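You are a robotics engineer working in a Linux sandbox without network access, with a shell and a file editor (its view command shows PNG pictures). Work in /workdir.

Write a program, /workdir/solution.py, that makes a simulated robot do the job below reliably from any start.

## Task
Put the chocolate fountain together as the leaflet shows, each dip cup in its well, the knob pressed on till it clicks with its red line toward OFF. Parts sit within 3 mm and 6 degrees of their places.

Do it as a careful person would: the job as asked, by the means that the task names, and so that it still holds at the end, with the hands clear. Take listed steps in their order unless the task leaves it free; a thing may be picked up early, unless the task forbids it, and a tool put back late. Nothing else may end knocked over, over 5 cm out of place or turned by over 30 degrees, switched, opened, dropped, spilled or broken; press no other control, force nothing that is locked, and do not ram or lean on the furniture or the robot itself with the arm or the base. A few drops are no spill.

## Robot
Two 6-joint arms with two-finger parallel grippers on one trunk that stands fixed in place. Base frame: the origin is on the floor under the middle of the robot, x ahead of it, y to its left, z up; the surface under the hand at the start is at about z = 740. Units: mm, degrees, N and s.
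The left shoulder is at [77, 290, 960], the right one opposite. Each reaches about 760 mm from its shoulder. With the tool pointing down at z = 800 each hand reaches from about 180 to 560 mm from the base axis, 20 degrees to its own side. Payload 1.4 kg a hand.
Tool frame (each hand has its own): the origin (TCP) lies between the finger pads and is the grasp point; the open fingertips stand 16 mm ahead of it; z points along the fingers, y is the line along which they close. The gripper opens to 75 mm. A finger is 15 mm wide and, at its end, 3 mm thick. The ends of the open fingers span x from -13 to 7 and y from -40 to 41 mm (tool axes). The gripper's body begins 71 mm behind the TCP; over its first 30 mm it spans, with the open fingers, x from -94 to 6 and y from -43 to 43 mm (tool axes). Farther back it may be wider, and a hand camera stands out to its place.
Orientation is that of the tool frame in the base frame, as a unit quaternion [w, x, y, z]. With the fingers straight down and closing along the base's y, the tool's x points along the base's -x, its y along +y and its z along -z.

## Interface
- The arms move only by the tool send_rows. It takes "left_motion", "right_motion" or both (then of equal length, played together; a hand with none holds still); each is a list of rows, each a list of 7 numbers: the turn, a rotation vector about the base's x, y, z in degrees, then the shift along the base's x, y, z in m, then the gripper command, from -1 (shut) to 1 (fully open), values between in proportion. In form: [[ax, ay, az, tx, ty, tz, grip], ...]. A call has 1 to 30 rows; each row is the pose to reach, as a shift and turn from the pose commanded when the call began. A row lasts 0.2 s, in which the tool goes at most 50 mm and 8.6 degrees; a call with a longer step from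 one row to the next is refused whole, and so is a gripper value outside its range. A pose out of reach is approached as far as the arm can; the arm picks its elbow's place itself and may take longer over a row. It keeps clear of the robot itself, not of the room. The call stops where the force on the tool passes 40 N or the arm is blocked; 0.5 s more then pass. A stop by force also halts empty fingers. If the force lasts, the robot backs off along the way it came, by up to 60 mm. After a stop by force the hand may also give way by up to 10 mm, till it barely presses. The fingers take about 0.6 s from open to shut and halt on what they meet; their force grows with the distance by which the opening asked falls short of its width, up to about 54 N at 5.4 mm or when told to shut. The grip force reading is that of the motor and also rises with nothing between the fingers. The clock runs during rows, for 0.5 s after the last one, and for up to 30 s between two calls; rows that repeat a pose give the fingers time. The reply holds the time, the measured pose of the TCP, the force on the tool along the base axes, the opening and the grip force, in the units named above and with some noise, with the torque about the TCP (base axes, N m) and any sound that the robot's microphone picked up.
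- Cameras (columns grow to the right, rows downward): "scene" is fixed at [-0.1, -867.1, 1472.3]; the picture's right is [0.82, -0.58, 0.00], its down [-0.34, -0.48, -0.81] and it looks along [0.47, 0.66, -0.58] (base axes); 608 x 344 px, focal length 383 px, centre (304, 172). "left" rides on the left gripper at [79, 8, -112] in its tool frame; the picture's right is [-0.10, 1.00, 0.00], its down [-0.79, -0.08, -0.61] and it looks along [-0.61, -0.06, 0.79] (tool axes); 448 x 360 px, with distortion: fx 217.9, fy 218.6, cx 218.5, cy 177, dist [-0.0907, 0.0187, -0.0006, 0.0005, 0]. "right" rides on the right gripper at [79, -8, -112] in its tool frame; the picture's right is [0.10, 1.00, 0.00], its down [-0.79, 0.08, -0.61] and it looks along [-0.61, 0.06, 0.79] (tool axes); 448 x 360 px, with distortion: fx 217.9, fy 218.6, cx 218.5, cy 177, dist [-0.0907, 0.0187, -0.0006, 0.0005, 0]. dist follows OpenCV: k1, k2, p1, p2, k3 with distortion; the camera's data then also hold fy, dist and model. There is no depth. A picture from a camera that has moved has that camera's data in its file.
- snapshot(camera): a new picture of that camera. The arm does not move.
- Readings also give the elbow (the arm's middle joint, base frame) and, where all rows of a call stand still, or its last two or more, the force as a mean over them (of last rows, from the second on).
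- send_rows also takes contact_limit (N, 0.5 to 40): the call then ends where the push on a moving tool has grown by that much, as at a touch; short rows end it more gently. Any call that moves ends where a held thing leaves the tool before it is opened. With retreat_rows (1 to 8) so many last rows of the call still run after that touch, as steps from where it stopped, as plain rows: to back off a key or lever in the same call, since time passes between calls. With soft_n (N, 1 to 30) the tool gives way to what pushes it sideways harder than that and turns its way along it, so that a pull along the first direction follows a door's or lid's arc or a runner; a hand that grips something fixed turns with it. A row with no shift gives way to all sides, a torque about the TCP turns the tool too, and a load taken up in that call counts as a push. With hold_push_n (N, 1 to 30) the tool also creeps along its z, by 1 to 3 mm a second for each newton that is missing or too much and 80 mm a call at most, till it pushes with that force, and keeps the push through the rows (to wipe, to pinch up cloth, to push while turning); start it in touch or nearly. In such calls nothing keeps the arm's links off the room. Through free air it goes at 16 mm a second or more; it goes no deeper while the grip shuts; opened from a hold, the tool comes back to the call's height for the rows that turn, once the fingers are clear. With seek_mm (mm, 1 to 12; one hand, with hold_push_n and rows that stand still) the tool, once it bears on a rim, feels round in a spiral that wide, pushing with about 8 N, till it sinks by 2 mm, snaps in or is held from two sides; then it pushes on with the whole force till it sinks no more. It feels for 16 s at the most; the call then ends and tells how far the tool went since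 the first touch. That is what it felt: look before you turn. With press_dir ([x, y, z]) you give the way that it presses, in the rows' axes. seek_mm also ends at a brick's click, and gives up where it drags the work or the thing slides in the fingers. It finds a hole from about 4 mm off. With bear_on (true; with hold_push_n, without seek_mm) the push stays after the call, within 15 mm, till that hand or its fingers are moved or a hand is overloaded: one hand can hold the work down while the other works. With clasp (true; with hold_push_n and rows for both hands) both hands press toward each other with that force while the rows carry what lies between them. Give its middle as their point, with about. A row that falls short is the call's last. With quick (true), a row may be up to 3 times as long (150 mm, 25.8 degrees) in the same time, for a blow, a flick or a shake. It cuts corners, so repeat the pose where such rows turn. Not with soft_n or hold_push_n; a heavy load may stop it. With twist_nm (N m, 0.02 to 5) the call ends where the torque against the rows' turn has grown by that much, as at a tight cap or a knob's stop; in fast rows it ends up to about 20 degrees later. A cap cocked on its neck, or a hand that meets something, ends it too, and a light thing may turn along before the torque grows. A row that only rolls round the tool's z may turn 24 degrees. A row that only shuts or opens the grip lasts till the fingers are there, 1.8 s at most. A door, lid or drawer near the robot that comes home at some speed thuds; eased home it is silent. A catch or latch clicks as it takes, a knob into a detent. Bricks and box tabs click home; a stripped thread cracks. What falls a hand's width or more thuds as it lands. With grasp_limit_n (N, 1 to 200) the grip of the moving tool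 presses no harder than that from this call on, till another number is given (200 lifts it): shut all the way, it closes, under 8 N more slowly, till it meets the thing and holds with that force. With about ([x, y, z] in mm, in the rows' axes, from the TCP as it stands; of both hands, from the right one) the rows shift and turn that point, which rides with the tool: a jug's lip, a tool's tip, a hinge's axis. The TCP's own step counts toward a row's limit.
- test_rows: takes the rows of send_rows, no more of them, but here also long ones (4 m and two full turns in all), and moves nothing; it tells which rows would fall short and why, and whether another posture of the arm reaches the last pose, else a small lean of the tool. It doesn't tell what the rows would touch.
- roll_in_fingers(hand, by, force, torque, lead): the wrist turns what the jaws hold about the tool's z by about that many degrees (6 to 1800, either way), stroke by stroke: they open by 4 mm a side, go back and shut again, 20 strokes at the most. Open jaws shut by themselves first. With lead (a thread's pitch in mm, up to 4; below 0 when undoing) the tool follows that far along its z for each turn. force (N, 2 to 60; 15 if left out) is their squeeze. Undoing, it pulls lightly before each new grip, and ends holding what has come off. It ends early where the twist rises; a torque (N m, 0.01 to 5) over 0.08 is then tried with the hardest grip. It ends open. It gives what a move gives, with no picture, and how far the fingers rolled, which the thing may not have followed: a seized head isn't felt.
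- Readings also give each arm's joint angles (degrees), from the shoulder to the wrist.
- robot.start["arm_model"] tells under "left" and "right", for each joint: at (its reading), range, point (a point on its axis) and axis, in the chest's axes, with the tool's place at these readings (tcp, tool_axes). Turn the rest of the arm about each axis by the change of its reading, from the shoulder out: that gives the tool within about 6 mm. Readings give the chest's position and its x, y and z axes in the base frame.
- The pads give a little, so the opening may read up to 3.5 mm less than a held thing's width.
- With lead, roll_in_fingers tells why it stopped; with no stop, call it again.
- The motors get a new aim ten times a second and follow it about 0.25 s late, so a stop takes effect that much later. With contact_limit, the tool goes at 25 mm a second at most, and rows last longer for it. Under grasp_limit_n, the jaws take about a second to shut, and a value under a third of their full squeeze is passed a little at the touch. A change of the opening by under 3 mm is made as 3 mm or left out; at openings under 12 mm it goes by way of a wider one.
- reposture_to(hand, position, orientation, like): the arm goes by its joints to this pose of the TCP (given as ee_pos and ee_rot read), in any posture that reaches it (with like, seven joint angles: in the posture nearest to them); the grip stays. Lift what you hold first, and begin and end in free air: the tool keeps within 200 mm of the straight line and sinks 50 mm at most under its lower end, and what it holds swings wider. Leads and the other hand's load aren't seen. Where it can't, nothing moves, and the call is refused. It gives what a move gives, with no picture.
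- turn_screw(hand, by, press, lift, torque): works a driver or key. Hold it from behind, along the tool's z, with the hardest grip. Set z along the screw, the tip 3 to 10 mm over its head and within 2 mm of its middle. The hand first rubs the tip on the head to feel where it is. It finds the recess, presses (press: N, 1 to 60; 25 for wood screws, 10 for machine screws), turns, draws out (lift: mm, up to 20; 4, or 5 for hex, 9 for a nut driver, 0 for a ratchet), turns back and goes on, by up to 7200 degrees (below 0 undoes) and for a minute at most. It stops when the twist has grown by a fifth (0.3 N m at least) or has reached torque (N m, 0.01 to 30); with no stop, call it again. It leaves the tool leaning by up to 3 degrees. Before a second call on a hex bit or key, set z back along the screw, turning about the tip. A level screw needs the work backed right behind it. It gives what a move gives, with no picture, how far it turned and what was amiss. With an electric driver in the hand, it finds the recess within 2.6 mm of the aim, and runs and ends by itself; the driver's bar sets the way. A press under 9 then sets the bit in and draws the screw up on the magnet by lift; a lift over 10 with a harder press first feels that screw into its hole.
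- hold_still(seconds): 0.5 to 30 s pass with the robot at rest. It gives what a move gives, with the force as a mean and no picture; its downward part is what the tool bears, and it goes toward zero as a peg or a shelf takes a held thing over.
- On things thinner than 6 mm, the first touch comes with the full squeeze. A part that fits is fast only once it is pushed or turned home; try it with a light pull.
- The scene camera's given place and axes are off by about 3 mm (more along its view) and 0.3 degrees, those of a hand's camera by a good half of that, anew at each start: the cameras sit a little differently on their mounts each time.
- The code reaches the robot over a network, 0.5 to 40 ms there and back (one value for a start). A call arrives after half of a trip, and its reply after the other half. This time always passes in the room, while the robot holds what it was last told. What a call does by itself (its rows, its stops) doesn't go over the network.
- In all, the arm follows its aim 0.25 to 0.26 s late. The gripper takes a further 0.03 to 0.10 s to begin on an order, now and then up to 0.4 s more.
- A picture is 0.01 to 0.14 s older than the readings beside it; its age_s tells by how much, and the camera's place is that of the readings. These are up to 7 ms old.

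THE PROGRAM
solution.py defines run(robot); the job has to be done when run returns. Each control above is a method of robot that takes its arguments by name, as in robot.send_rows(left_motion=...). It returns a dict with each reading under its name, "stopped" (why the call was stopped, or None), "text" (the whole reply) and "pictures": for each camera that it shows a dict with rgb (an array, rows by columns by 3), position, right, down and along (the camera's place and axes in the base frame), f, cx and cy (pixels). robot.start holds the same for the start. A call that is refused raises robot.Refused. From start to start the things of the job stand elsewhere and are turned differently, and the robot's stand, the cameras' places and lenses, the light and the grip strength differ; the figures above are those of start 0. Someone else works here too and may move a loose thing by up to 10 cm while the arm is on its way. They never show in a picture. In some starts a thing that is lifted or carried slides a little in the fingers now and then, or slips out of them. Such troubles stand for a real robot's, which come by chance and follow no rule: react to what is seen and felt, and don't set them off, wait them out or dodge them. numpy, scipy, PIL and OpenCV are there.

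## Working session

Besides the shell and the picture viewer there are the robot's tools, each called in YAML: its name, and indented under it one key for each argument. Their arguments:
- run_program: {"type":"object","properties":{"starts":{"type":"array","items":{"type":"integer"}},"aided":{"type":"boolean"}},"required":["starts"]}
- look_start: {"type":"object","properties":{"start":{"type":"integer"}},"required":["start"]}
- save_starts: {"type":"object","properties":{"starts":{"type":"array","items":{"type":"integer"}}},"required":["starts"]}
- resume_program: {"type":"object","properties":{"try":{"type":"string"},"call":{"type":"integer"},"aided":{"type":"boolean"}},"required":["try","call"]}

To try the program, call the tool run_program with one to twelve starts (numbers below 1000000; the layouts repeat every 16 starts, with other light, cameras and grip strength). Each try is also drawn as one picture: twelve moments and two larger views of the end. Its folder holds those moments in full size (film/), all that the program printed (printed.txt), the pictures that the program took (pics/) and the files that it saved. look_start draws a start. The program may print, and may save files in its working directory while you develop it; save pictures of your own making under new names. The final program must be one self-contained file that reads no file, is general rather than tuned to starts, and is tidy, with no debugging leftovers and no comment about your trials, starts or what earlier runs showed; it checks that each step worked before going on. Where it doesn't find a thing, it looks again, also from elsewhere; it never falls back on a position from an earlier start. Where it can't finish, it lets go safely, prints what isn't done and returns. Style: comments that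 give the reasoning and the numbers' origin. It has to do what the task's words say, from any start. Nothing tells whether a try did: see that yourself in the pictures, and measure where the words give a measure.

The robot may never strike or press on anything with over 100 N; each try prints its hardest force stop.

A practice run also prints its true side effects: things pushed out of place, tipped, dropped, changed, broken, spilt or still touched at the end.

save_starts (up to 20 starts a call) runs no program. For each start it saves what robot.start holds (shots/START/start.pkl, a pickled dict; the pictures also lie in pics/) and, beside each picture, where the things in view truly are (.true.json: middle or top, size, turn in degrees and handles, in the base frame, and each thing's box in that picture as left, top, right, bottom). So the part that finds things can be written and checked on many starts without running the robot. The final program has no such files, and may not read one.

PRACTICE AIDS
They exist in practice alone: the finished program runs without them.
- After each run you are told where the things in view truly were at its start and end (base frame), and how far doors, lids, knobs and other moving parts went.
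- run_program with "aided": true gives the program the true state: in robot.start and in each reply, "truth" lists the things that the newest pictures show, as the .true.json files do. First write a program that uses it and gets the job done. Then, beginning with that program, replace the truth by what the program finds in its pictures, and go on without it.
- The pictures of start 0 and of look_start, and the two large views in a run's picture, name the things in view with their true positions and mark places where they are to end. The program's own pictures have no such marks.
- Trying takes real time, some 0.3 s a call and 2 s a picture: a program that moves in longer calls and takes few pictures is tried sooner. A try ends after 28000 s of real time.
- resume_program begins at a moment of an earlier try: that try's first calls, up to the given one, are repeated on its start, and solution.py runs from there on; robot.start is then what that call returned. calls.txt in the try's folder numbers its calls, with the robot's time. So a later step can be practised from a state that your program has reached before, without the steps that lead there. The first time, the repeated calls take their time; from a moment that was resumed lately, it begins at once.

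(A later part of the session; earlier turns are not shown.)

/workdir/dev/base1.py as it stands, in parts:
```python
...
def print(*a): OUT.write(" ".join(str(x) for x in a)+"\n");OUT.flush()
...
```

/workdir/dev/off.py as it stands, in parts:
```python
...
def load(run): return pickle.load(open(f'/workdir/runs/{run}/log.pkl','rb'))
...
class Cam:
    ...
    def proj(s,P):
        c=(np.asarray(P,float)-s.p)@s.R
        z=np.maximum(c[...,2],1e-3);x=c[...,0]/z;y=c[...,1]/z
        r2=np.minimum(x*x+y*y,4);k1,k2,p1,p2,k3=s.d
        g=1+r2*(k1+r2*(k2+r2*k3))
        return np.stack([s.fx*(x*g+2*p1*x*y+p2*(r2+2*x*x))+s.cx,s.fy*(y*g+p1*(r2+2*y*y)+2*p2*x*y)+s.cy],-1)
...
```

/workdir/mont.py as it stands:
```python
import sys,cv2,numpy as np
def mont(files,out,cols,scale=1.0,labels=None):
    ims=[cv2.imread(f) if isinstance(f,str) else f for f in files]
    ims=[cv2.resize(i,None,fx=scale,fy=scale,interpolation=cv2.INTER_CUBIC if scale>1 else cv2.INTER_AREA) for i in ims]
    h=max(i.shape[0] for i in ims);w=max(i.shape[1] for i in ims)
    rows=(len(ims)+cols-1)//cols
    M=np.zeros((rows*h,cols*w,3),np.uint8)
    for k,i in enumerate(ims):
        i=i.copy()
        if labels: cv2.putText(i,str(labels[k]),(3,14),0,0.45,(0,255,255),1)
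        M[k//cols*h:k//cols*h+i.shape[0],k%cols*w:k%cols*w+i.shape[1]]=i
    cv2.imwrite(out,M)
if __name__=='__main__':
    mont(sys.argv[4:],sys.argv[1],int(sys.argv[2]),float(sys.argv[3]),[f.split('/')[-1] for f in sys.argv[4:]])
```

View /workdir/v/a.png

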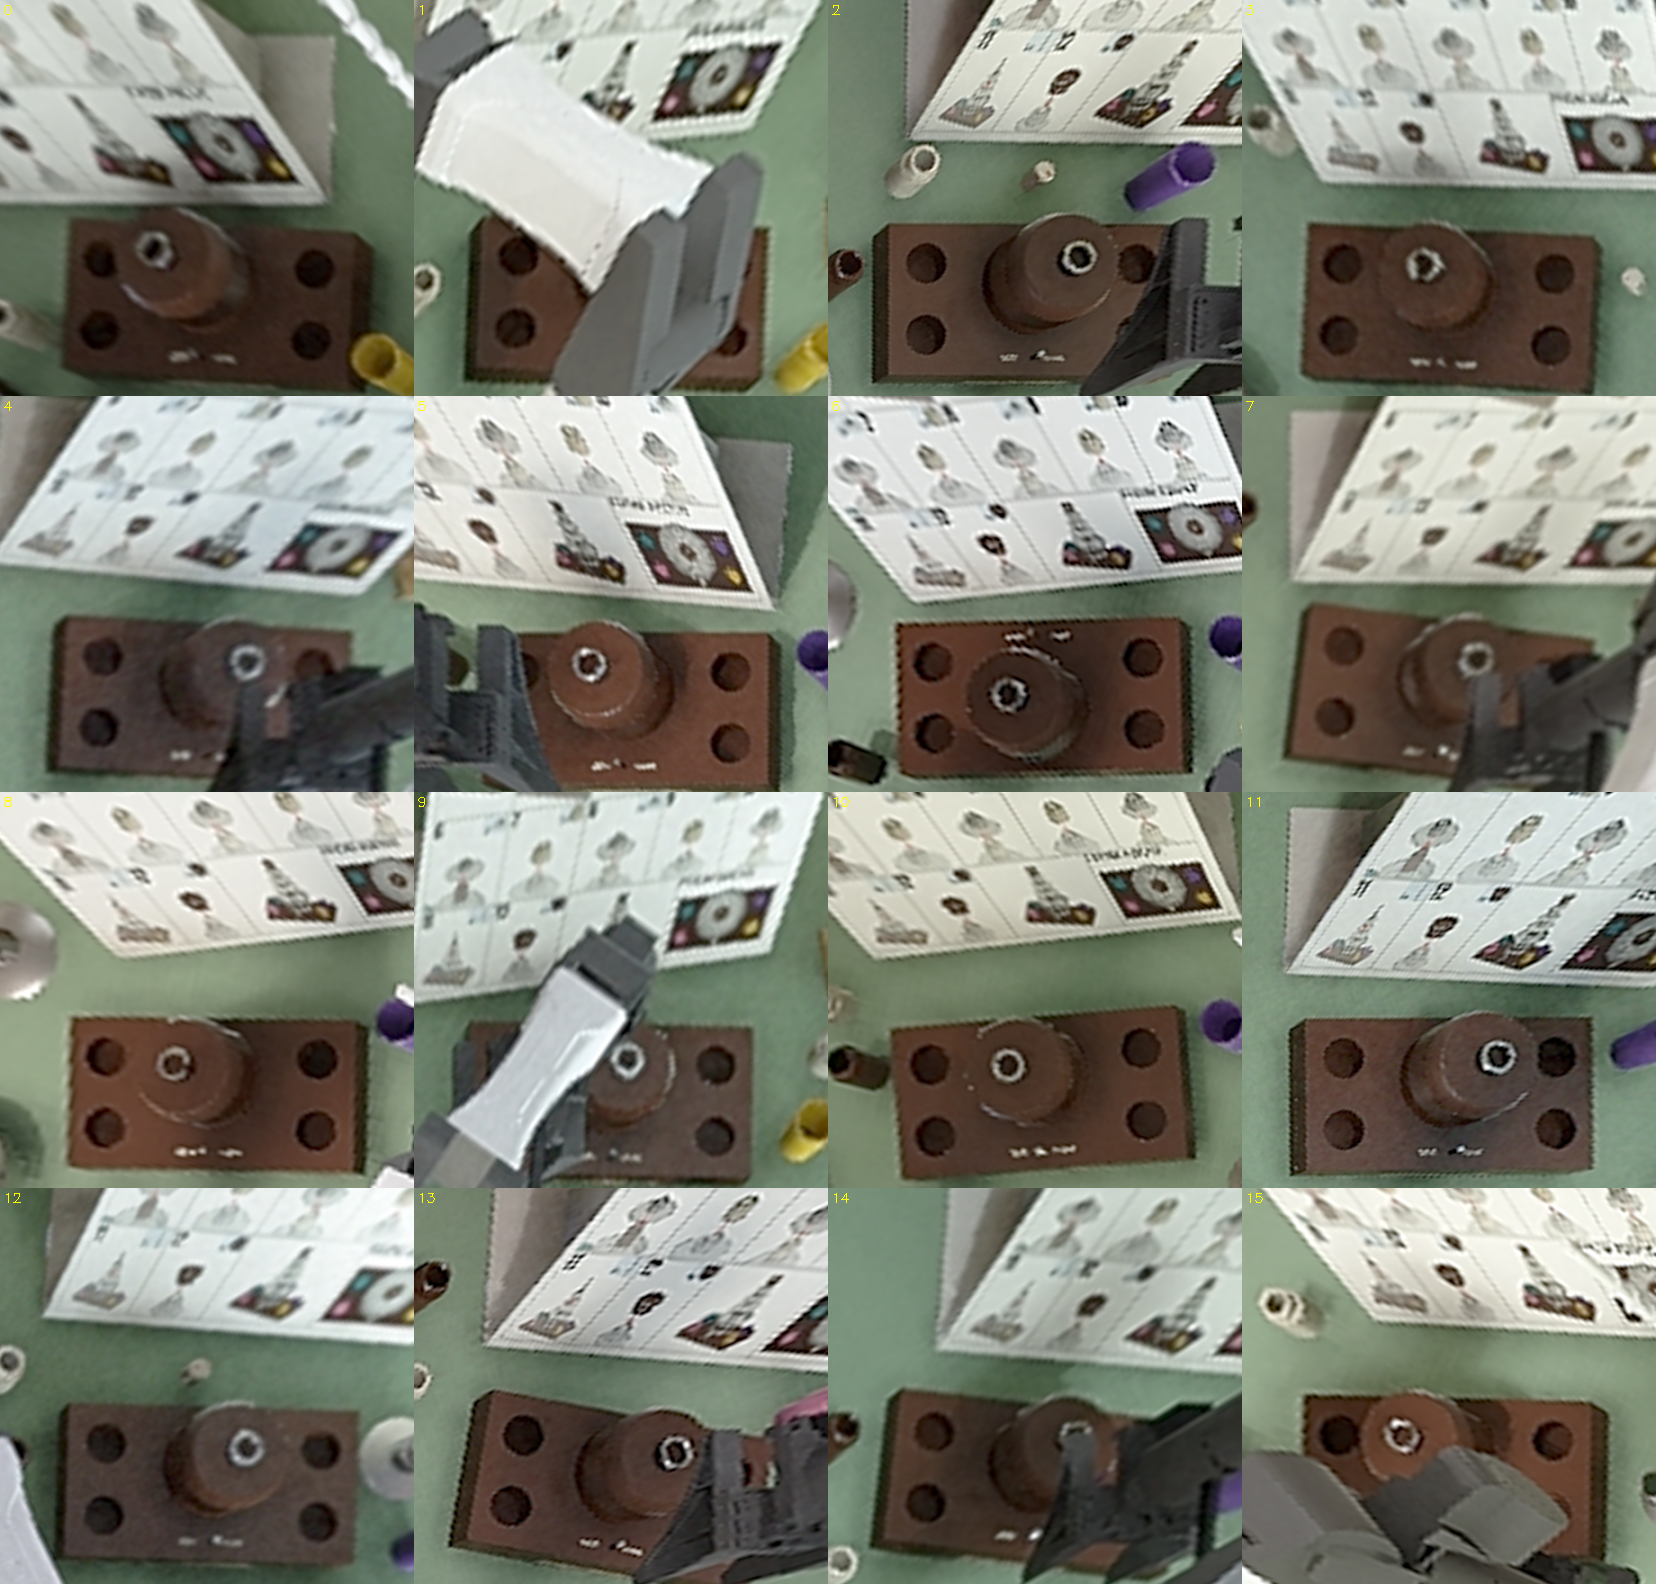

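```bash
cd /workdir/dev; cat > fit0.py <<'E'
from off import *
from scipy.optimize import least_squares
from scipy.ndimage import map_coordinates
def prep(c):
    if not hasattr(c,'L'):
        c.L=cv2.GaussianBlur(np.log(c.rgb.astype(np.float32)+25),(0,0),0.7)
    return c
def sample(img,uv):
    sh=uv.shape[:-1]
    u=uv.reshape(-1,sh[-1],2).astype(np.float32)
    return cv2.remap(img,u[...,0],u[...,1],cv2.INTER_CUBIC,borderMode=cv2.BORDER_REPLICATE).reshape(sh+img.shape[2:])
def inside(poly,r,z):
    poly=np.array(poly,float);res=np.zeros(r.shape,bool)
    for (r0,z0),(r1,z1) in zip(poly,np.roll(poly,-1,0)):
        if z0!=z1: res^=((z0>z)!=(z1>z))&(r<r0+(z-z0)*(r1-r0)/(z1-z0))
    return res
def ringpts(r,z,a,c=(0,0)):
    return np.stack([c[0]+r*np.cos(a),c[1]+r*np.sin(a),z+0*a],-1),np.stack([-np.sin(a),np.cos(a),0*a],-1)
def wallpts(w,eye,n=6):
    (r0,z0),(r1,z1)=w;k=(r1-r0)/(z1-z0);d=np.hypot(*eye[:2]);a0=np.arctan2(eye[1],eye[0])
    cs=np.clip((r0+k*(eye[2]-z0))/d,-1,1);P=[];T=[]
    t=(np.arange(n)+.5)/n
    for sg in (1,-1):
        a=a0+sg*np.arccos(cs);u=np.array([np.cos(a),np.sin(a),0])
        A=u*r0+[0,0,z0];B=u*r1+[0,0,z1]
        P.append(A+t[:,None]*(B-A));T.append(np.tile((B-A)/np.linalg.norm(B-A),(n,1)))
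    return np.concatenate(P),np.concatenate(T),abs(cs)<.98
def lathe(m,eye):
    P=[];T=[];ok=[]
    for r,z in m['rings']:
        n=m.get('n',40);p,t=ringpts(r,z,np.linspace(0,2*np.pi,n,endpoint=False));P.append(p);T.append(t);ok.append(np.ones(n,bool))
    for w in m['walls']:
        p,t,o=wallpts(w,eye);P.append(p);T.append(t);ok.append(np.full(len(p),o))
    return np.concatenate(P),np.concatenate(T),np.concatenate(ok)
def hidden(poly,P,eye):
    d=eye-P;d/=np.linalg.norm(d,axis=1,keepdims=True)
    s=np.r_[2,3.5,5,7,np.arange(9,90,2.)]
    Q=P[:,None]+d[:,None]*s[None,:,None]
    return inside(poly,np.hypot(Q[...,0],Q[...,1])+0.0,Q[...,2]).any(1)
def measure(c,P,T,k):
    uv=c.proj(P);t=c.proj(P+0.3*T)-uv;t/=np.linalg.norm(t,axis=1,keepdims=True)+1e-9;n=np.stack([-t[:,1],t[:,0]],1)
    s=np.arange(-k-.5,k+.51,.25)
    pr=sample(c.L,uv[:,None]+n[:,None]*s[None,:,None])
    g=np.linalg.norm(pr[:,4:]-pr[:,:-4],axis=-1);s=s[2:-2]
    pk=np.zeros_like(g);pk[:,1:-1]=np.where((g[:,1:-1]>=g[:,:-2])&(g[:,1:-1]>g[:,2:]),g[:,1:-1],0)
    j=(pk*np.exp(-.5*(s/(.6*k))**2)).argmax(1);i=np.arange(len(j));j=np.clip(j,1,len(s)-2)
    a,b,cc=g[i,j-1],g[i,j],g[i,j+1];off=s[j]+.25*np.clip(.5*(a-cc)/np.minimum(a-2*b+cc,-1e-9),-1,1)
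    inim=(uv[:,0]>3)&(uv[:,0]<c.L.shape[1]-4)&(uv[:,1]>3)&(uv[:,1]<c.L.shape[0]-4)
    return uv+n*off[:,None],n,np.clip((pk[i,j]-.03)/.12,0,1)*inim
import copy
def moved(c,x,about):
    d=copy.copy(c);Q=Rot.from_rotvec(np.radians(x[3:6])).as_matrix()
    d.R=Q@c.R;d.p=Q@(c.p-about)+about+x[:3];return d
def tube(h,p,z0=0): # p: outer, spigot, bore, spigot height
    ro,rs,rb,hs=p[:4]
    return dict(poly=[(rb,0),(ro-.3,0),(ro-.3,h-hs-.3),(rs-.3,h-hs-.3),(rs-.3,h-.3),(rb+.3,h-.3)],rings=[(rb,h),(rs,h-p[4]),(rs,h-hs),(ro,h-hs),(ro,z0)],walls=[((ro,z0),(ro,h-hs)),((rs,h-hs),(rs,h-1))])
def tier(R,p):
    m=tube(32,p,p[5]);m['rings'].append((R,p[6]));m['poly']=[(p[2],0),(R-1,0),(20,p[5]-.5)]+m['poly'][2:];return m
def basin(p):
    m=tube(58,p,p[5]);m['rings']+=[(75.5,p[6]),(p[7],p[6])];m['poly']=[(p[2],0),(55,0),(74.5,p[6]-.5),(p[7]+1,p[6]-.5),(54,2),(20.5,2)]+m['poly'][2:];return m
def cup(p):
    ro,ri,rb,zf=p
    return dict(poly=[(0,0),(rb-.3,0),(ro-.3,45.7),(ri+.3,45.7),(rb-1.5,zf-.3),(0,zf-.3)],rings=[(ro,46),(ri,46),(rb,0)],walls=[((rb,0),(ro,46))])
def knob(p):
    return dict(poly=[(0,0),(p[1]-.3,0),(p[0]-.3,p[2]-.3),(0,p[2]-.3)],rings=[(p[0],p[2]),(p[1],0)],walls=[((p[1],0),(p[0],p[2]))])
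def crown(p):
    ri,rl,zl,rh,zf,rf,rm=p
    return dict(poly=[(rh+.3,zf-3),(17,zf-3),(17,0),(rl-.3,0),(rl-.3,zl),(rm-.3,zl+.3),(26.7,25.7),(ri+.3,25.7),(rf+.3,zf-.3),(rh+.3,zf-.3)],rings=[(27,26),(ri,26),(rl,0),(rh,zf),(rf,zf),(rm,zl)],walls=[((rl,0),(rl,zl-3)),((rm,zl),(27,26))])
def fitshape(entries,fn,p0,ps,base):
    cams=[prep(Cam(e['pic'])) for e in entries];N=len(cams)
    about=base+[0,0,20]
    X=np.zeros((N,6));p0=np.array(p0,float);p=p0.copy();ps=np.array(ps,float)
    m=fn(p)
    for i,c in enumerate(cams):
        P,T,ok=lathe(m,c.p-base);ok&=~hidden(m['poly'],P,c.p-base);P=P[ok]+base;T=T[ok]
        gx=cv2.Sobel(c.L,-1,1,0);gy=cv2.Sobel(c.L,-1,0,1)
        D=np.stack(np.meshgrid(np.arange(-18,18.1,1),np.arange(-18,18.1,1),[-8,-4,0,4,8]),-1).reshape(-1,3)@c.R.T
        uv=c.proj(P);t=c.proj(P+.3*T)-uv;t/=np.linalg.norm(t,axis=1,keepdims=True)
        U=c.proj(P[None]-D[:,None])
        sc=np.minimum(np.linalg.norm(sample(gx,U)*-t[None,:,1,None]+sample(gy,U)*t[None,:,0,None],axis=-1),1.5).mean(1)
        X[i,:3]=D[sc.argmax()]
    for k in [3,3,2,2,1.5,1.5,1.5]:
        obs=[];m=fn(p)
        for i,c in enumerate(cams):
            d=moved(c,X[i],about);P,T,ok=lathe(m,d.p-base);ok&=~hidden(m['poly'],P,d.p-base)
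            uv,n,w=measure(d,P+base,T,k);obs.append((uv,n,w*ok,d.p-base))
        def res(v):
            m=fn(v[:len(p)]);Y=v[len(p):].reshape(N,6);r=[(v[:len(p)]-p0)/ps*.5,(Y/[15,15,15,3,3,1]).ravel()*.5]
            for i,c in enumerate(cams):
                d=moved(c,Y[i],about);P,_,_=lathe(m,obs[i][3]);r.append(((d.proj(P+base)-obs[i][0])*obs[i][1]).sum(1)*obs[i][2])
            return np.concatenate(r)
        v=least_squares(res,np.r_[p,X.ravel()],loss='soft_l1',f_scale=.5,max_nfev=8).x;p=v[:len(p)];X=v[len(p):].reshape(N,6)
    ims=[];m=fn(p)
    for i,c in enumerate(cams):
        d=moved(c,X[i],about);P,T,ok=lathe(m,d.p-base);ok&=~hidden(m['poly'],P,d.p-base)
        uv=d.proj(P[ok]+base);lo=uv.min(0);hi=uv.max(0);ce=(lo+hi)/2;sz=(hi-lo).max()*1.2;S=300/sz
        M=np.array([[-S,0,150+S*ce[0]],[0,-S,150+S*ce[1]]]);im=cv2.warpAffine((255*(c.rgb[...,::-1]/255.)**.7).astype(np.uint8),M,(300,300),flags=cv2.INTER_CUBIC)
        for q in uv@M[:,:2].T+M[:,2]: cv2.circle(im,tuple(np.round(q).astype(int)),1,(0,0,255),-1)
        ims.append(im)
    return p,X,ims
if __name__=='__main__':
    L=load('005_start0');T={t['name']:t for t in L[20]['truth']+L[6]['truth']};allims=[]
    T['short tower sleeve']=dict(centre=[338,-97])
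    for name,fn,p0,ps in [
      ('short tower sleeve',lambda p:tube(30,p),[21,16,12.5,8,1],[.02,2,2,2,1]),
      ('long tower sleeve',lambda p:tube(44,p),[21,16,12.5,8,1],[.02,2,2,2,1]),
      ('medium fountain tier',lambda p:tier(46,p),[21,16,12.5,8,1,12,1],[1,2,2,2,1,3,1]),
      ('small fountain tier',lambda p:tier(36,p),[21,16,12.5,8,1,12,1],[1,2,2,2,1,3,1]),
      ('large fountain tier',lambda p:tier(56,p),[21,16,12.5,8,1,12,1],[1,2,2,2,1,3,1]),
      ('fountain basin',basin,[21,16,12.5,8,1,3,30,71],[1,2,2,2,1,3,6,2]),
      ('yellow dip cup',cup,[24,21.5,20,3],[.02,2,2,1]),
      ('control knob',knob,[11,11.5,17.5],[1,.02,.3]),
      ('fountain crown',crown,[24,21,12,6,16,18,24],[2,2,3,2,4,3,3])]:
        p,X,ims=fitshape([e for e in L if e['tag']==name],fn,p0,ps,np.array(T[name]['centre'][:2]+[740.]))
        print(name,p.round(2));print(X.round(1).tolist());allims+=ims
    mont(allims,'../v/a.png',6)
E
python3 fit0.py
```

```text
short tower sleeve [21.01 16.44 12.18  6.87 -0.03]
[[2.4, 12.3, -3.4, 1.1, -3.2, -0.0], [2.2, 10.8, 4.8, 1.7, -1.6, -0.0], [1.8, 10.4, 9.5, 1.9, -2.0, 0.0]]
long tower sleeve [20.99 16.12 12.81  8.44  1.06]
[[2.3, 2.0, -0.3, -0.2, -0.3, 0.0], [1.3, 6.6, 2.9, 2.3, -2.2, -0.0], [2.4, 8.1, 2.4, 2.0, -3.8, 0.0]]
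medium fountain tier [20.98 16.53 12.19  6.97 -0.13 10.56  1.62]
[[8.3, 3.3, -2.9, 0.4, -3.1, -0.0], [7.2, 3.3, 5.9, 1.0, -2.8, -0.0], [5.8, 3.6, 10.2, 1.2, -2.8, -0.0]]
small fountain tier [20.92 16.5  12.12  6.94 -0.06 13.27  1.73]
[[7.2, -4.8, -4.4, -0.7, -3.0, 0.0], [5.7, -5.1, 4.7, 0.0, -2.7, -0.0], [5.5, -3.7, 9.0, 0.0, -2.8, -0.0]]
large fountain tier [20.98 16.55 12.23  6.86 -0.09 10.85  1.62]
[[-3.5, 4.5, -2.3, 2.0, 0.8, -0.0], [-2.9, 3.6, -3.2, 2.5, 1.0, 0.0]]
fountain basin [20.8  16.05 12.13  7.17  0.78  2.59 32.91 71.12]
[[-2.0, 1.4, -2.3, 0.6, 0.2, 0.0], [-2.5, 4.1, -2.5, 2.1, 0.6, -0.0], [-1.9, 5.6, -1.8, 2.0, -1.3, -0.0]]
yellow dip cup [24.   22.71 20.15  3.  ]
[[2.4, 3.2, 0.5, -9.5, 1.4, -0.0], [9.7, 6.4, 1.5, 1.7, -4.7, 0.0], [9.3, 6.0, 6.2, 1.6, -3.8, 0.0]]
control knob [10.84 11.5  15.7 ]
[[0.3, 13.4, -6.9, 0.6, -1.4, -0.0], [1.3, 11.2, 2.8, 1.8, -1.4, -0.0], [1.4, 11.5, 6.5, 1.2, -1.1, 0.0]]
fountain crown [25.01 21.06 15.05  6.48 16.12 18.09 26.52]
[[-0.6, 3.1, 2.0, 0.4, -0.7, 0.0], [-0.8, 5.1, 0.3, 2.8, -0.4, 0.0], [-0.0, 6.5, 0.1, 3.2, -0.6, 0.0]]
```

View /workdir/v/a.png

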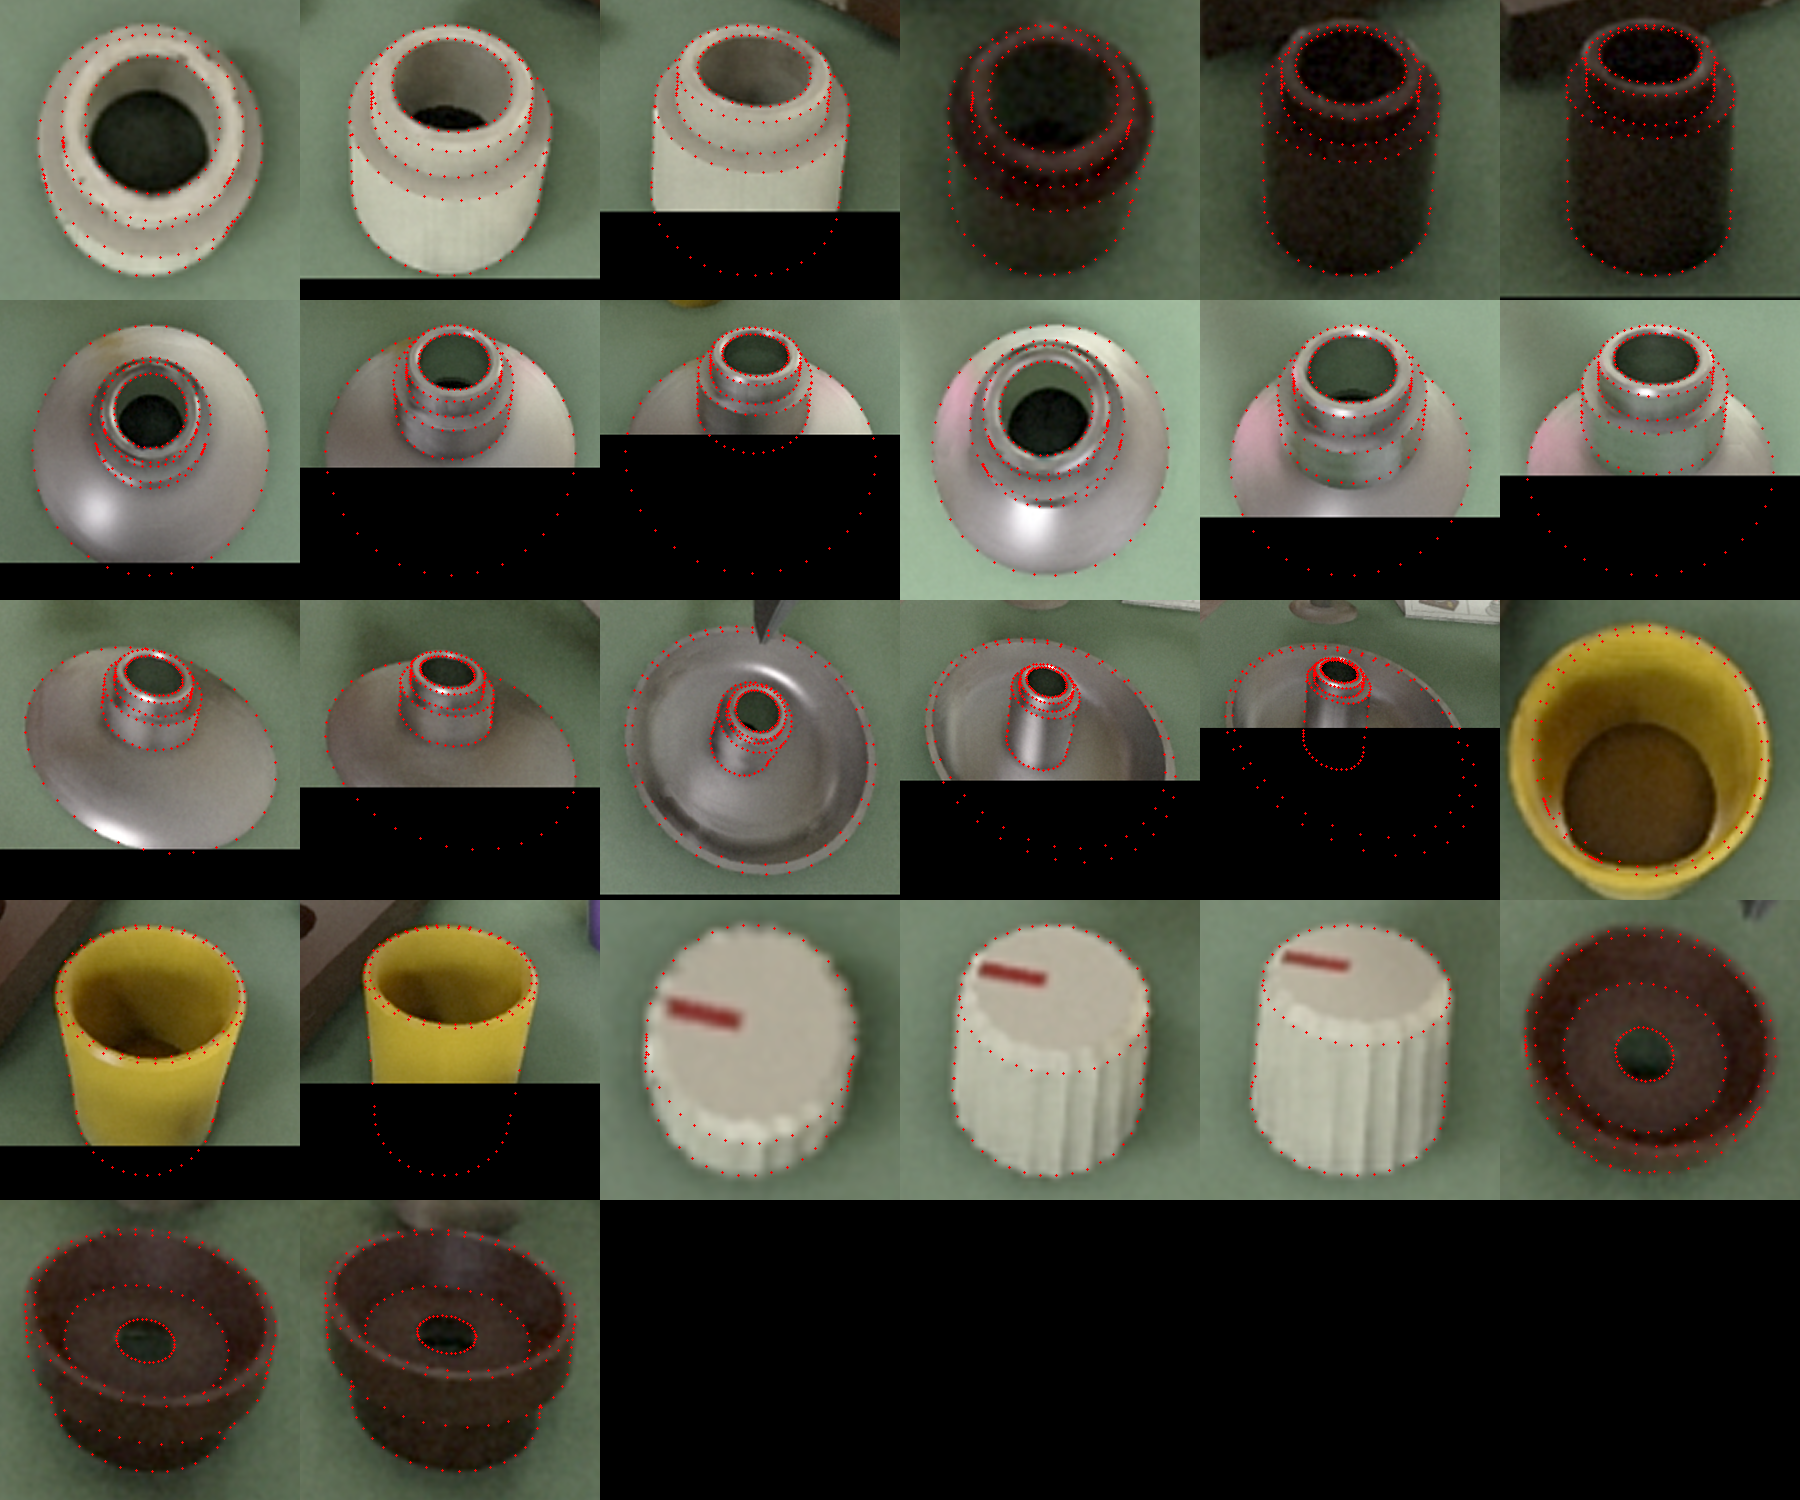

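```bash
cd /workdir/dev; cat > fit1.py <<'E'
from fit0 import *
TP=[21,16.4,12.2,7.2,0.2]
SH={'short tower sleeve':tube(30,TP),'long tower sleeve':tube(44,TP),'medium fountain tier':tier(46,TP+[10.7,1.6]),'small fountain tier':tier(36,TP+[10.7,1.6]),'large fountain tier':tier(56,TP+[10.7,1.6]),
 'fountain basin':basin(TP+[2.6,33,71.1]),'dip cup':cup([24,22.3,20.15,3]),'control knob':knob([10.8,11.3,17.5]),'fountain crown':crown([25,21,15,6.5,16,18,26.5])}
for m in SH.values(): m['n']=24
def shape(n): return SH.get('dip cup' if 'cup' in n else n)
def gripmask(side):
    m=np.zeros((360,448),np.uint8)
    P=np.array([(161,142),(172,150),(172,270),(218,270),(218,245),(270,245),(268,138),(280,134),(310,180),(365,212),(398,255),(370,305),(350,360),(95,360),(62,255),(100,205)])
    if side=='right':P=np.c_[437-P[:,0],P[:,1]]
    cv2.fillPoly(m,[P.astype(np.int32)],1);return m
def free(mask,uv):
    u=np.round(uv).astype(int);ok=(u[...,0]>=0)&(u[...,0]<448)&(u[...,1]>=0)&(u[...,1]<360)
    return ok&(mask[np.clip(u[...,1],0,359),np.clip(u[...,0],0,447)]==0)
def objpts(m,base,c,mask):
    P,T,ok=lathe(m,c.p-base);ok&=~hidden(m['poly'],P,c.p-base);P=P[ok]+base;T=T[ok]
    ok=free(mask,c.proj(P))&((P-c.p)@c.R[:,2]>30)
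    return P[ok],T[ok],ok.mean()
def coarse(c,objs,mask,tcp):
    gx=cv2.Sobel(c.L,-1,1,0);gy=cv2.Sobel(c.L,-1,0,1)
    D=np.stack(np.meshgrid(np.arange(-24,24.1,1),np.arange(-24,24.1,1)),-1).reshape(-1,2);C=[]
    for m,base in objs:
        P,T,f=objpts(m,base,c,mask)
        if f<.6 or np.linalg.norm(base-c.p)>480: continue
        uv=c.proj(P);t=c.proj(P+.3*T)-uv;t/=np.linalg.norm(t,axis=1,keepdims=True);U=uv[None]+D[:,None]
        sc=(np.minimum(np.linalg.norm(sample(gx,U)*-t[None,:,1,None]+sample(gy,U)*t[None,:,0,None],axis=-1),1.5)*free(mask,U)).mean(1)
        C.append((P.mean(0),c.proj(P.mean(0))+D[sc.argmax()],sc.max()))
    if len(C)<3:return None
    def res(x):
        d=moved(c,x,tcp);return np.r_[(d.proj(np.array([a[0] for a in C]))-np.array([a[1] for a in C])).ravel(),x/[6,6,6,3,3,3]]
    x=least_squares(res,np.zeros(6),loss='soft_l1',f_scale=2).x
    return least_squares(res,x,loss='cauchy',f_scale=1.5).x
def refine(c,x,ptsfn,tcp,ks=(4,3,2,1.5,1.5)):
    for k in ks:
        d=moved(c,x,tcp);P,T=ptsfn(d);uv,n,w=measure(d,P,T,k)
        def res(x): return np.r_[((moved(c,x,tcp).proj(P)-uv)*n).sum(1)*w,x/[20,20,20,6,6,6]]
        o=least_squares(res,x,loss='cauchy',f_scale=.5);x=o.x
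    r=o.fun[:-6];return x,np.sqrt(np.diag(np.linalg.inv(o.jac.T@o.jac)))*.5,np.median(np.abs(r[w>.5])),(w>.5).sum()
if __name__=='__main__':
  for run in ['004_start0','004_start4']:
    L=load(run);Tr={(t['name'],tuple(t['centre'])):t for e in L for t in e['truth']}
    objs=[(shape(n),np.array([c[0],c[1],740.])) for n,c in Tr if shape(n)]
    out={}
    for i,e in enumerate(L):
        c=prep(Cam(e['pic']));mask=gripmask(e['cam']);tcp=np.array(e['read'][e['cam']+'_ee_pos'])
        x=coarse(c,objs,mask,tcp)
        if x is None: continue
        def pf(d):
            o=[objpts(m,b,d,mask) for m,b in objs if np.linalg.norm(b-d.p)<520];return np.concatenate([a[0] for a in o]),np.concatenate([a[1] for a in o])
        x,sd,med,n=refine(c,x,pf,tcp);out[i]=x
        print(i,e['cam'][0],np.round(e['read'][e['cam']+'_joint angles']).astype(int)[[0,1,3,4,5,6]],x[:3].round(1),x[3:].round(2),'sd %.1f %.2f med %.2f'%(sd[:3].max(),sd[3:].max(),med),n)
    pickle.dump(out,open(run+'_x.pkl','wb'))
E
python3 fit1.py
```

```text
0 l [ 42  18 102  60  90   1] [ 4.8  0.6 -0.5] [ 0.54 -0.91 -3.56] sd 0.3 0.13 med 0.28 391
1 l [ 19  18 103  60  90  11] [ 3.   1.9 -0.6] [ 0.75 -0.64 -4.14] sd 0.2 0.09 med 0.29 616
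2 l [ -4  18 103  60  90  -9] [ 3.5  1.9 -1. ] [ 0.53 -0.42 -4.06] sd 0.4 0.20 med 0.27 328
3 l [-6 36 80 64 90 12] [ 1.4  1.4 -1.3] [ 0.84 -0.52 -4.01] sd 0.2 0.08 med 0.24 459
4 l [20 36 80 64 90 -5] [ 4.2  0.6 -0.3] [ 0.96 -0.45 -3.72] sd 0.2 0.09 med 0.31 560
5 l [42 36 80 64 90 -2] [ 5.6 -0.4 -1.2] [ 0.72 -0.63 -3.74] sd 0.3 0.15 med 0.26 276
6 l [42 40 67 63 91  9] [ 2.1 -0.6 -1.3] [ 1.4  -1.26 -3.89] sd 0.7 0.29 med 0.29 323
11 l [42 39 70 45 91  1] [ 3.3 -0.7 -2.7] [ 2.17 -1.54 -2.96] sd 0.6 0.12 med 0.30 306
12 l [42 39 61 45 87 -4] [-1.8  0.8 -3.7] [ 2.01 -2.09 -2.03] sd 0.8 0.16 med 0.37 316
18 l [43 29 64 87 90 -8] [ 4.8  0.3 -1.2] [ 0.38 -0.84 -3.71] sd 1.0 0.25 med 0.32 380
19 l [21 28 64 87 90 -6] [ 3.9  0.6 -0.1] [ 0.59 -0.7  -3.94] sd 0.9 0.23 med 0.29 511
20 l [-6 28 65 87 90  6] [ 2.   2.8 -1.2] [ 0.74 -0.52 -4.09] sd 0.6 0.13 med 0.27 571
23 l [ 44  13 110  27  98  14] [3.6 1.1 0.6] [ 2.53 -1.31 -2.96] sd 0.4 0.14 med 0.32 397
24 r [ 44  18 102  60  90 -12] [-0.8 11.3 -0.2] [ 1.9  -1.76 -1.42] sd 0.6 0.25 med 0.33 416
25 r [ 20  18 102  60  90  -6] [ 3.5  7.1 -1.8] [ 1.37 -2.57 -1.12] sd 0.3 0.11 med 0.43 555
26 r [ -5  18 103  60  90  -1] [ 6.3  0.2 -2.2] [ 0.07 -2.77 -1.03] sd 0.2 0.10 med 0.35 507
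27 r [-5 36 80 64 90  6] [ 2.8  0.7 -2.9] [-0.3  -3.51 -0.48] sd 0.5 0.19 med 0.36 259
28 r [19 36 79 64 90  9] [ 3.6  5.9 -3.3] [ 1.26 -3.42 -1.1 ] sd 0.2 0.10 med 0.38 412
30 r [42 40 67 63 90 -1] [-0.7 12.7  2. ] [ 1.44 -2.19 -0.73] sd 0.7 0.19 med 0.30 271
31 r [55 40 68 62 92 11] [-0.7 13.1  1.1] [ 1.99 -1.39 -1.09] sd 0.4 0.18 med 0.29 353
32 r [30 39 68 62 90 -3] [2.5 8.9 4.4] [ 0.92 -2.56 -0.99] sd 0.5 0.16 med 0.28 325
33 r [30 40 70 45 87 -7] [ 1.6 10.7  7.7] [ 1.03 -2.49 -0.46] sd 0.8 0.18 med 0.33 286
34 r [54 39 71 45 88 -3] [-2.7 12.9  3.4] [ 2.14 -1.32 -0.8 ] sd 0.5 0.14 med 0.35 429
35 r [ 41  39  72  45  85 -12] [-1.  11.6  5.6] [ 1.27 -1.92 -0.83] sd 0.6 0.15 med 0.31 373
37 r [55 38 62 45 90  0] [-5.4 10.9  3.9] [ 2.47 -1.96 -1.11] sd 0.8 0.21 med 0.31 352
40 r [54 29 63 58 88 -4] [-3.3 14.2  6.8] [ 1.6  -1.39 -0.77] sd 1.3 0.23 med 0.31 251
41 r [ 41  30  62  59  84 -10] [-7.   4.3  2.2] [ 3.15 -3.05 -0.55] sd 1.1 0.21 med 0.26 292
42 r [42 29 64 87 90 -2] [-5.1  9.7 -5.7] [ 2.43 -3.55 -1.22] sd 0.9 0.23 med 0.32 301
43 r [19 29 64 87 90  6] [ 1.6  6.9 -0.1] [ 0.68 -3.06 -1.66] sd 0.9 0.22 med 0.49 436
44 r [-4 28 64 87 90 -9] [ 2.6 -0.4 -2.8] [ 0.47 -3.4  -1.09] sd 0.5 0.13 med 0.43 618
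45 r [ -5  14 110  27  90   0] [1.9 0.3 2.5] [ 0.85 -4.32 -1.01] sd 0.5 0.18 med 0.43 219
47 r [ 41  13 110  26  86  -7] [-0.4 10.5  9.7] [ 1.33 -1.88 -0.91] sd 0.8 0.20 med 0.36 292
0 l [ 42  18 102  60  90   1] [2.2 6.2 1.6] [ 0.31  1.03 -2.47] sd 0.5 0.15 med 0.30 325
1 l [ 18  18 102  60  90  12] [0.3 2.8 2.7] [-0.43  0.99 -2.75] sd 0.2 0.08 med 0.27 490
2 l [ -4  18 102  60  90  -9] [0.5 0.1 2.5] [-1.06  0.68 -2.64] sd 0.3 0.08 med 0.28 476
4 l [20 36 79 64 90 -5] [0.6 3.4 2.5] [-0.24  0.94 -2.51] sd 0.3 0.11 med 0.28 479
6 l [42 40 68 62 92  9] [-0.2  6.3  0.8] [ 1.06  0.95 -2.86] sd 1.0 0.40 med 0.25 323
7 l [20 39 69 61 90 -2] [-1.3  3.6  1. ] [ 0.16  0.9  -2.85] sd 0.3 0.10 med 0.21 373
8 l [-5 40 67 63 90  1] [-1.9 -0.   1. ] [-0.61  1.06 -2.65] sd 0.4 0.19 med 0.30 296
18 l [43 29 64 87 90 -8] [2.6 5.  1. ] [ 0.36  0.98 -2.54] sd 0.7 0.14 med 0.27 431
19 l [21 28 64 87 90 -7] [0.8 3.2 2.4] [-0.28  1.11 -2.57] sd 0.7 0.15 med 0.30 614
21 l [ -6  14 110  26  87  -6] [-1.8  0.5 -1.2] [ 0.42  1.12 -2.61] sd 0.4 0.14 med 0.29 309
22 l [ 20  13 110  26  90   0] [-1.9  4.6 -1.5] [ 1.17  0.64 -2.78] sd 0.3 0.10 med 0.27 307
24 r [ 44  18 101  61  90 -11] [-4.3  6.5 -0.7] [ 2.46 -2.39  2.2 ] sd 1.7 0.64 med 0.31 252
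25 r [ 21  18 102  60  90  -6] [0.1 5.2 1.6] [ 1.44 -1.79  2.37] sd 0.4 0.17 med 0.35 381
26 r [ -5  18 102  60  90  -1] [0.3 0.9 1.7] [ 0.38 -2.43  2.46] sd 0.3 0.10 med 0.34 500
27 r [-6 36 79 64 90  6] [-2.1 -2.   0.3] [ 0.83 -3.81  2.71] sd 0.3 0.14 med 0.45 308
28 r [19 35 81 64 90  9] [-0.9  3.   0.7] [ 1.27 -2.19  2.33] sd 0.2 0.09 med 0.33 453
31 r [55 40 68 62 92 11] [-3.1  7.1  1.5] [ 2.21 -0.87  2.42] sd 0.5 0.16 med 0.46 330
35 r [ 41  40  70  46  85 -12] [-0.7  4.5  4.8] [ 1.3  -2.06  2.74] sd 0.8 0.15 med 0.43 332
37 r [55 39 60 45 90  0] [-3.4  8.   6. ] [ 0.72 -2.19  2.27] sd 1.1 0.27 med 0.34 297
42 r [42 29 63 87 90 -3] [-6.5  3.  -2.3] [ 3.38 -2.88  2.47] sd 1.6 0.39 med 0.29 304
43 r [20 28 66 86 90  7] [-0.6  3.   0.7] [ 1.79 -2.35  2.45] sd 1.0 0.26 med 0.39 489
44 r [-4 28 66 86 90 -8] [-3.8  0.3  0.7] [ 0.62 -3.84  2.34] sd 1.0 0.24 med 0.36 529
45 r [ -5  14 110  27  90   0] [-2.9  1.7  4.1] [-1.48 -2.85  2.27] sd 0.5 0.12 med 0.40 192
```

```bash
cd /workdir/dev; cat > fit2.py <<'E'
from fit1 import *
def seg(A,B,n):
    A=np.array(A,float);B=np.array(B,float);t=(np.arange(n)+.5)/n
    return A+t[:,None]*(B-A),np.tile((B-A)/np.linalg.norm(B-A),(n,1))
def housing(p):
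    rh,zs,rt,zt,rs,rb,zb0,zb1=p
    return dict(poly=[(0,20),(rh-.4,20),(rh-.4,zs),(rt-.4,zt-.4),(rs-.4,zt-.4),(rs-.4,73.6),(rb+.4,73.6),(rb+.4,50),(0,50)],rings=[(rb,74),(rs,74),(rs,zt),(rt,zt),(rh,zs),(rh,zb0),(rh,zb1)],walls=[((rh,zb0-5),(rh,zs))],n=32)
def basepts(p,eye):
    h,wx,wy,wr,wc,hx,sx,sz=p[:8];m=housing(p[8:16]);P=[];T=[];ok=[]
    def add(a,o): P.append(a[0]);T.append(a[1]);ok.append(np.broadcast_to(o,len(a[0])))
    C=[(85,160),(-85,160),(-85,-160),(85,-160)]
    for (x0,y0),(x1,y1) in zip(C,C[1:]+C[:1]):
        n=int(np.hypot(x1-x0,y1-y0)/10);out=np.array([y1-y0,x0-x1]);face=(eye[:2]-[x0,y0])@out>0
        add(seg((x0,y0,h),(x1,y1,h),n),True);add(seg((x0,y0,0),(x1,y1,0),n),face)
    for a in (1,-1):
        for b in (1,-1): add(ringpts(wr,h,np.linspace(0,2*np.pi,24,endpoint=False),(wc+a*wx,b*wy)),True)
    q,t,o=lathe(m,eye-[hx,0,0]);add((q+[hx,0,0],t),o)
    add(ringpts(m['rings'][4][0],h,np.linspace(0,2*np.pi,24,endpoint=False),(hx,0)),True)
    P=np.concatenate(P);return P,np.concatenate(T),np.concatenate(ok)&~hidden(m['poly'],P-[hx,0,0],eye-[hx,0,0])
def Rz(a): return Rot.from_euler('z',a,degrees=True).as_matrix()
if __name__=='__main__':
    ims=[]
    run='004_start4';L=load(run);X=pickle.load(open(run+'_x.pkl','rb'))
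    for i,h in [(35,28),(37,28),(31,28),(37,66)]:
        e=L[i];c=moved(Cam(e['pic']),X[i],np.array(e['read'][e['cam']+'_ee_pos']))
        U,V=np.meshgrid(np.arange(120,-120,-.4),np.arange(190,-190,-.4),indexing='ij')
        uv=c.proj(np.stack([U,V,U*0+h],-1)@Rz(-3).T+[511,-24,740]).astype(np.float32)
        im=cv2.remap(c.rgb[...,::-1],uv[...,0],uv[...,1],cv2.INTER_CUBIC);im=(255*(im/255.)**.6).astype(np.uint8)
        im[::50,::5]=(0,255,255);im[::5,25::50]=(0,255,255);im[300]=255;im[:,475]=255
        ims.append(im)
    mont(ims,'../v/a.png',2,.9)
E
python3 fit2.py
```

```text
(no output)
```

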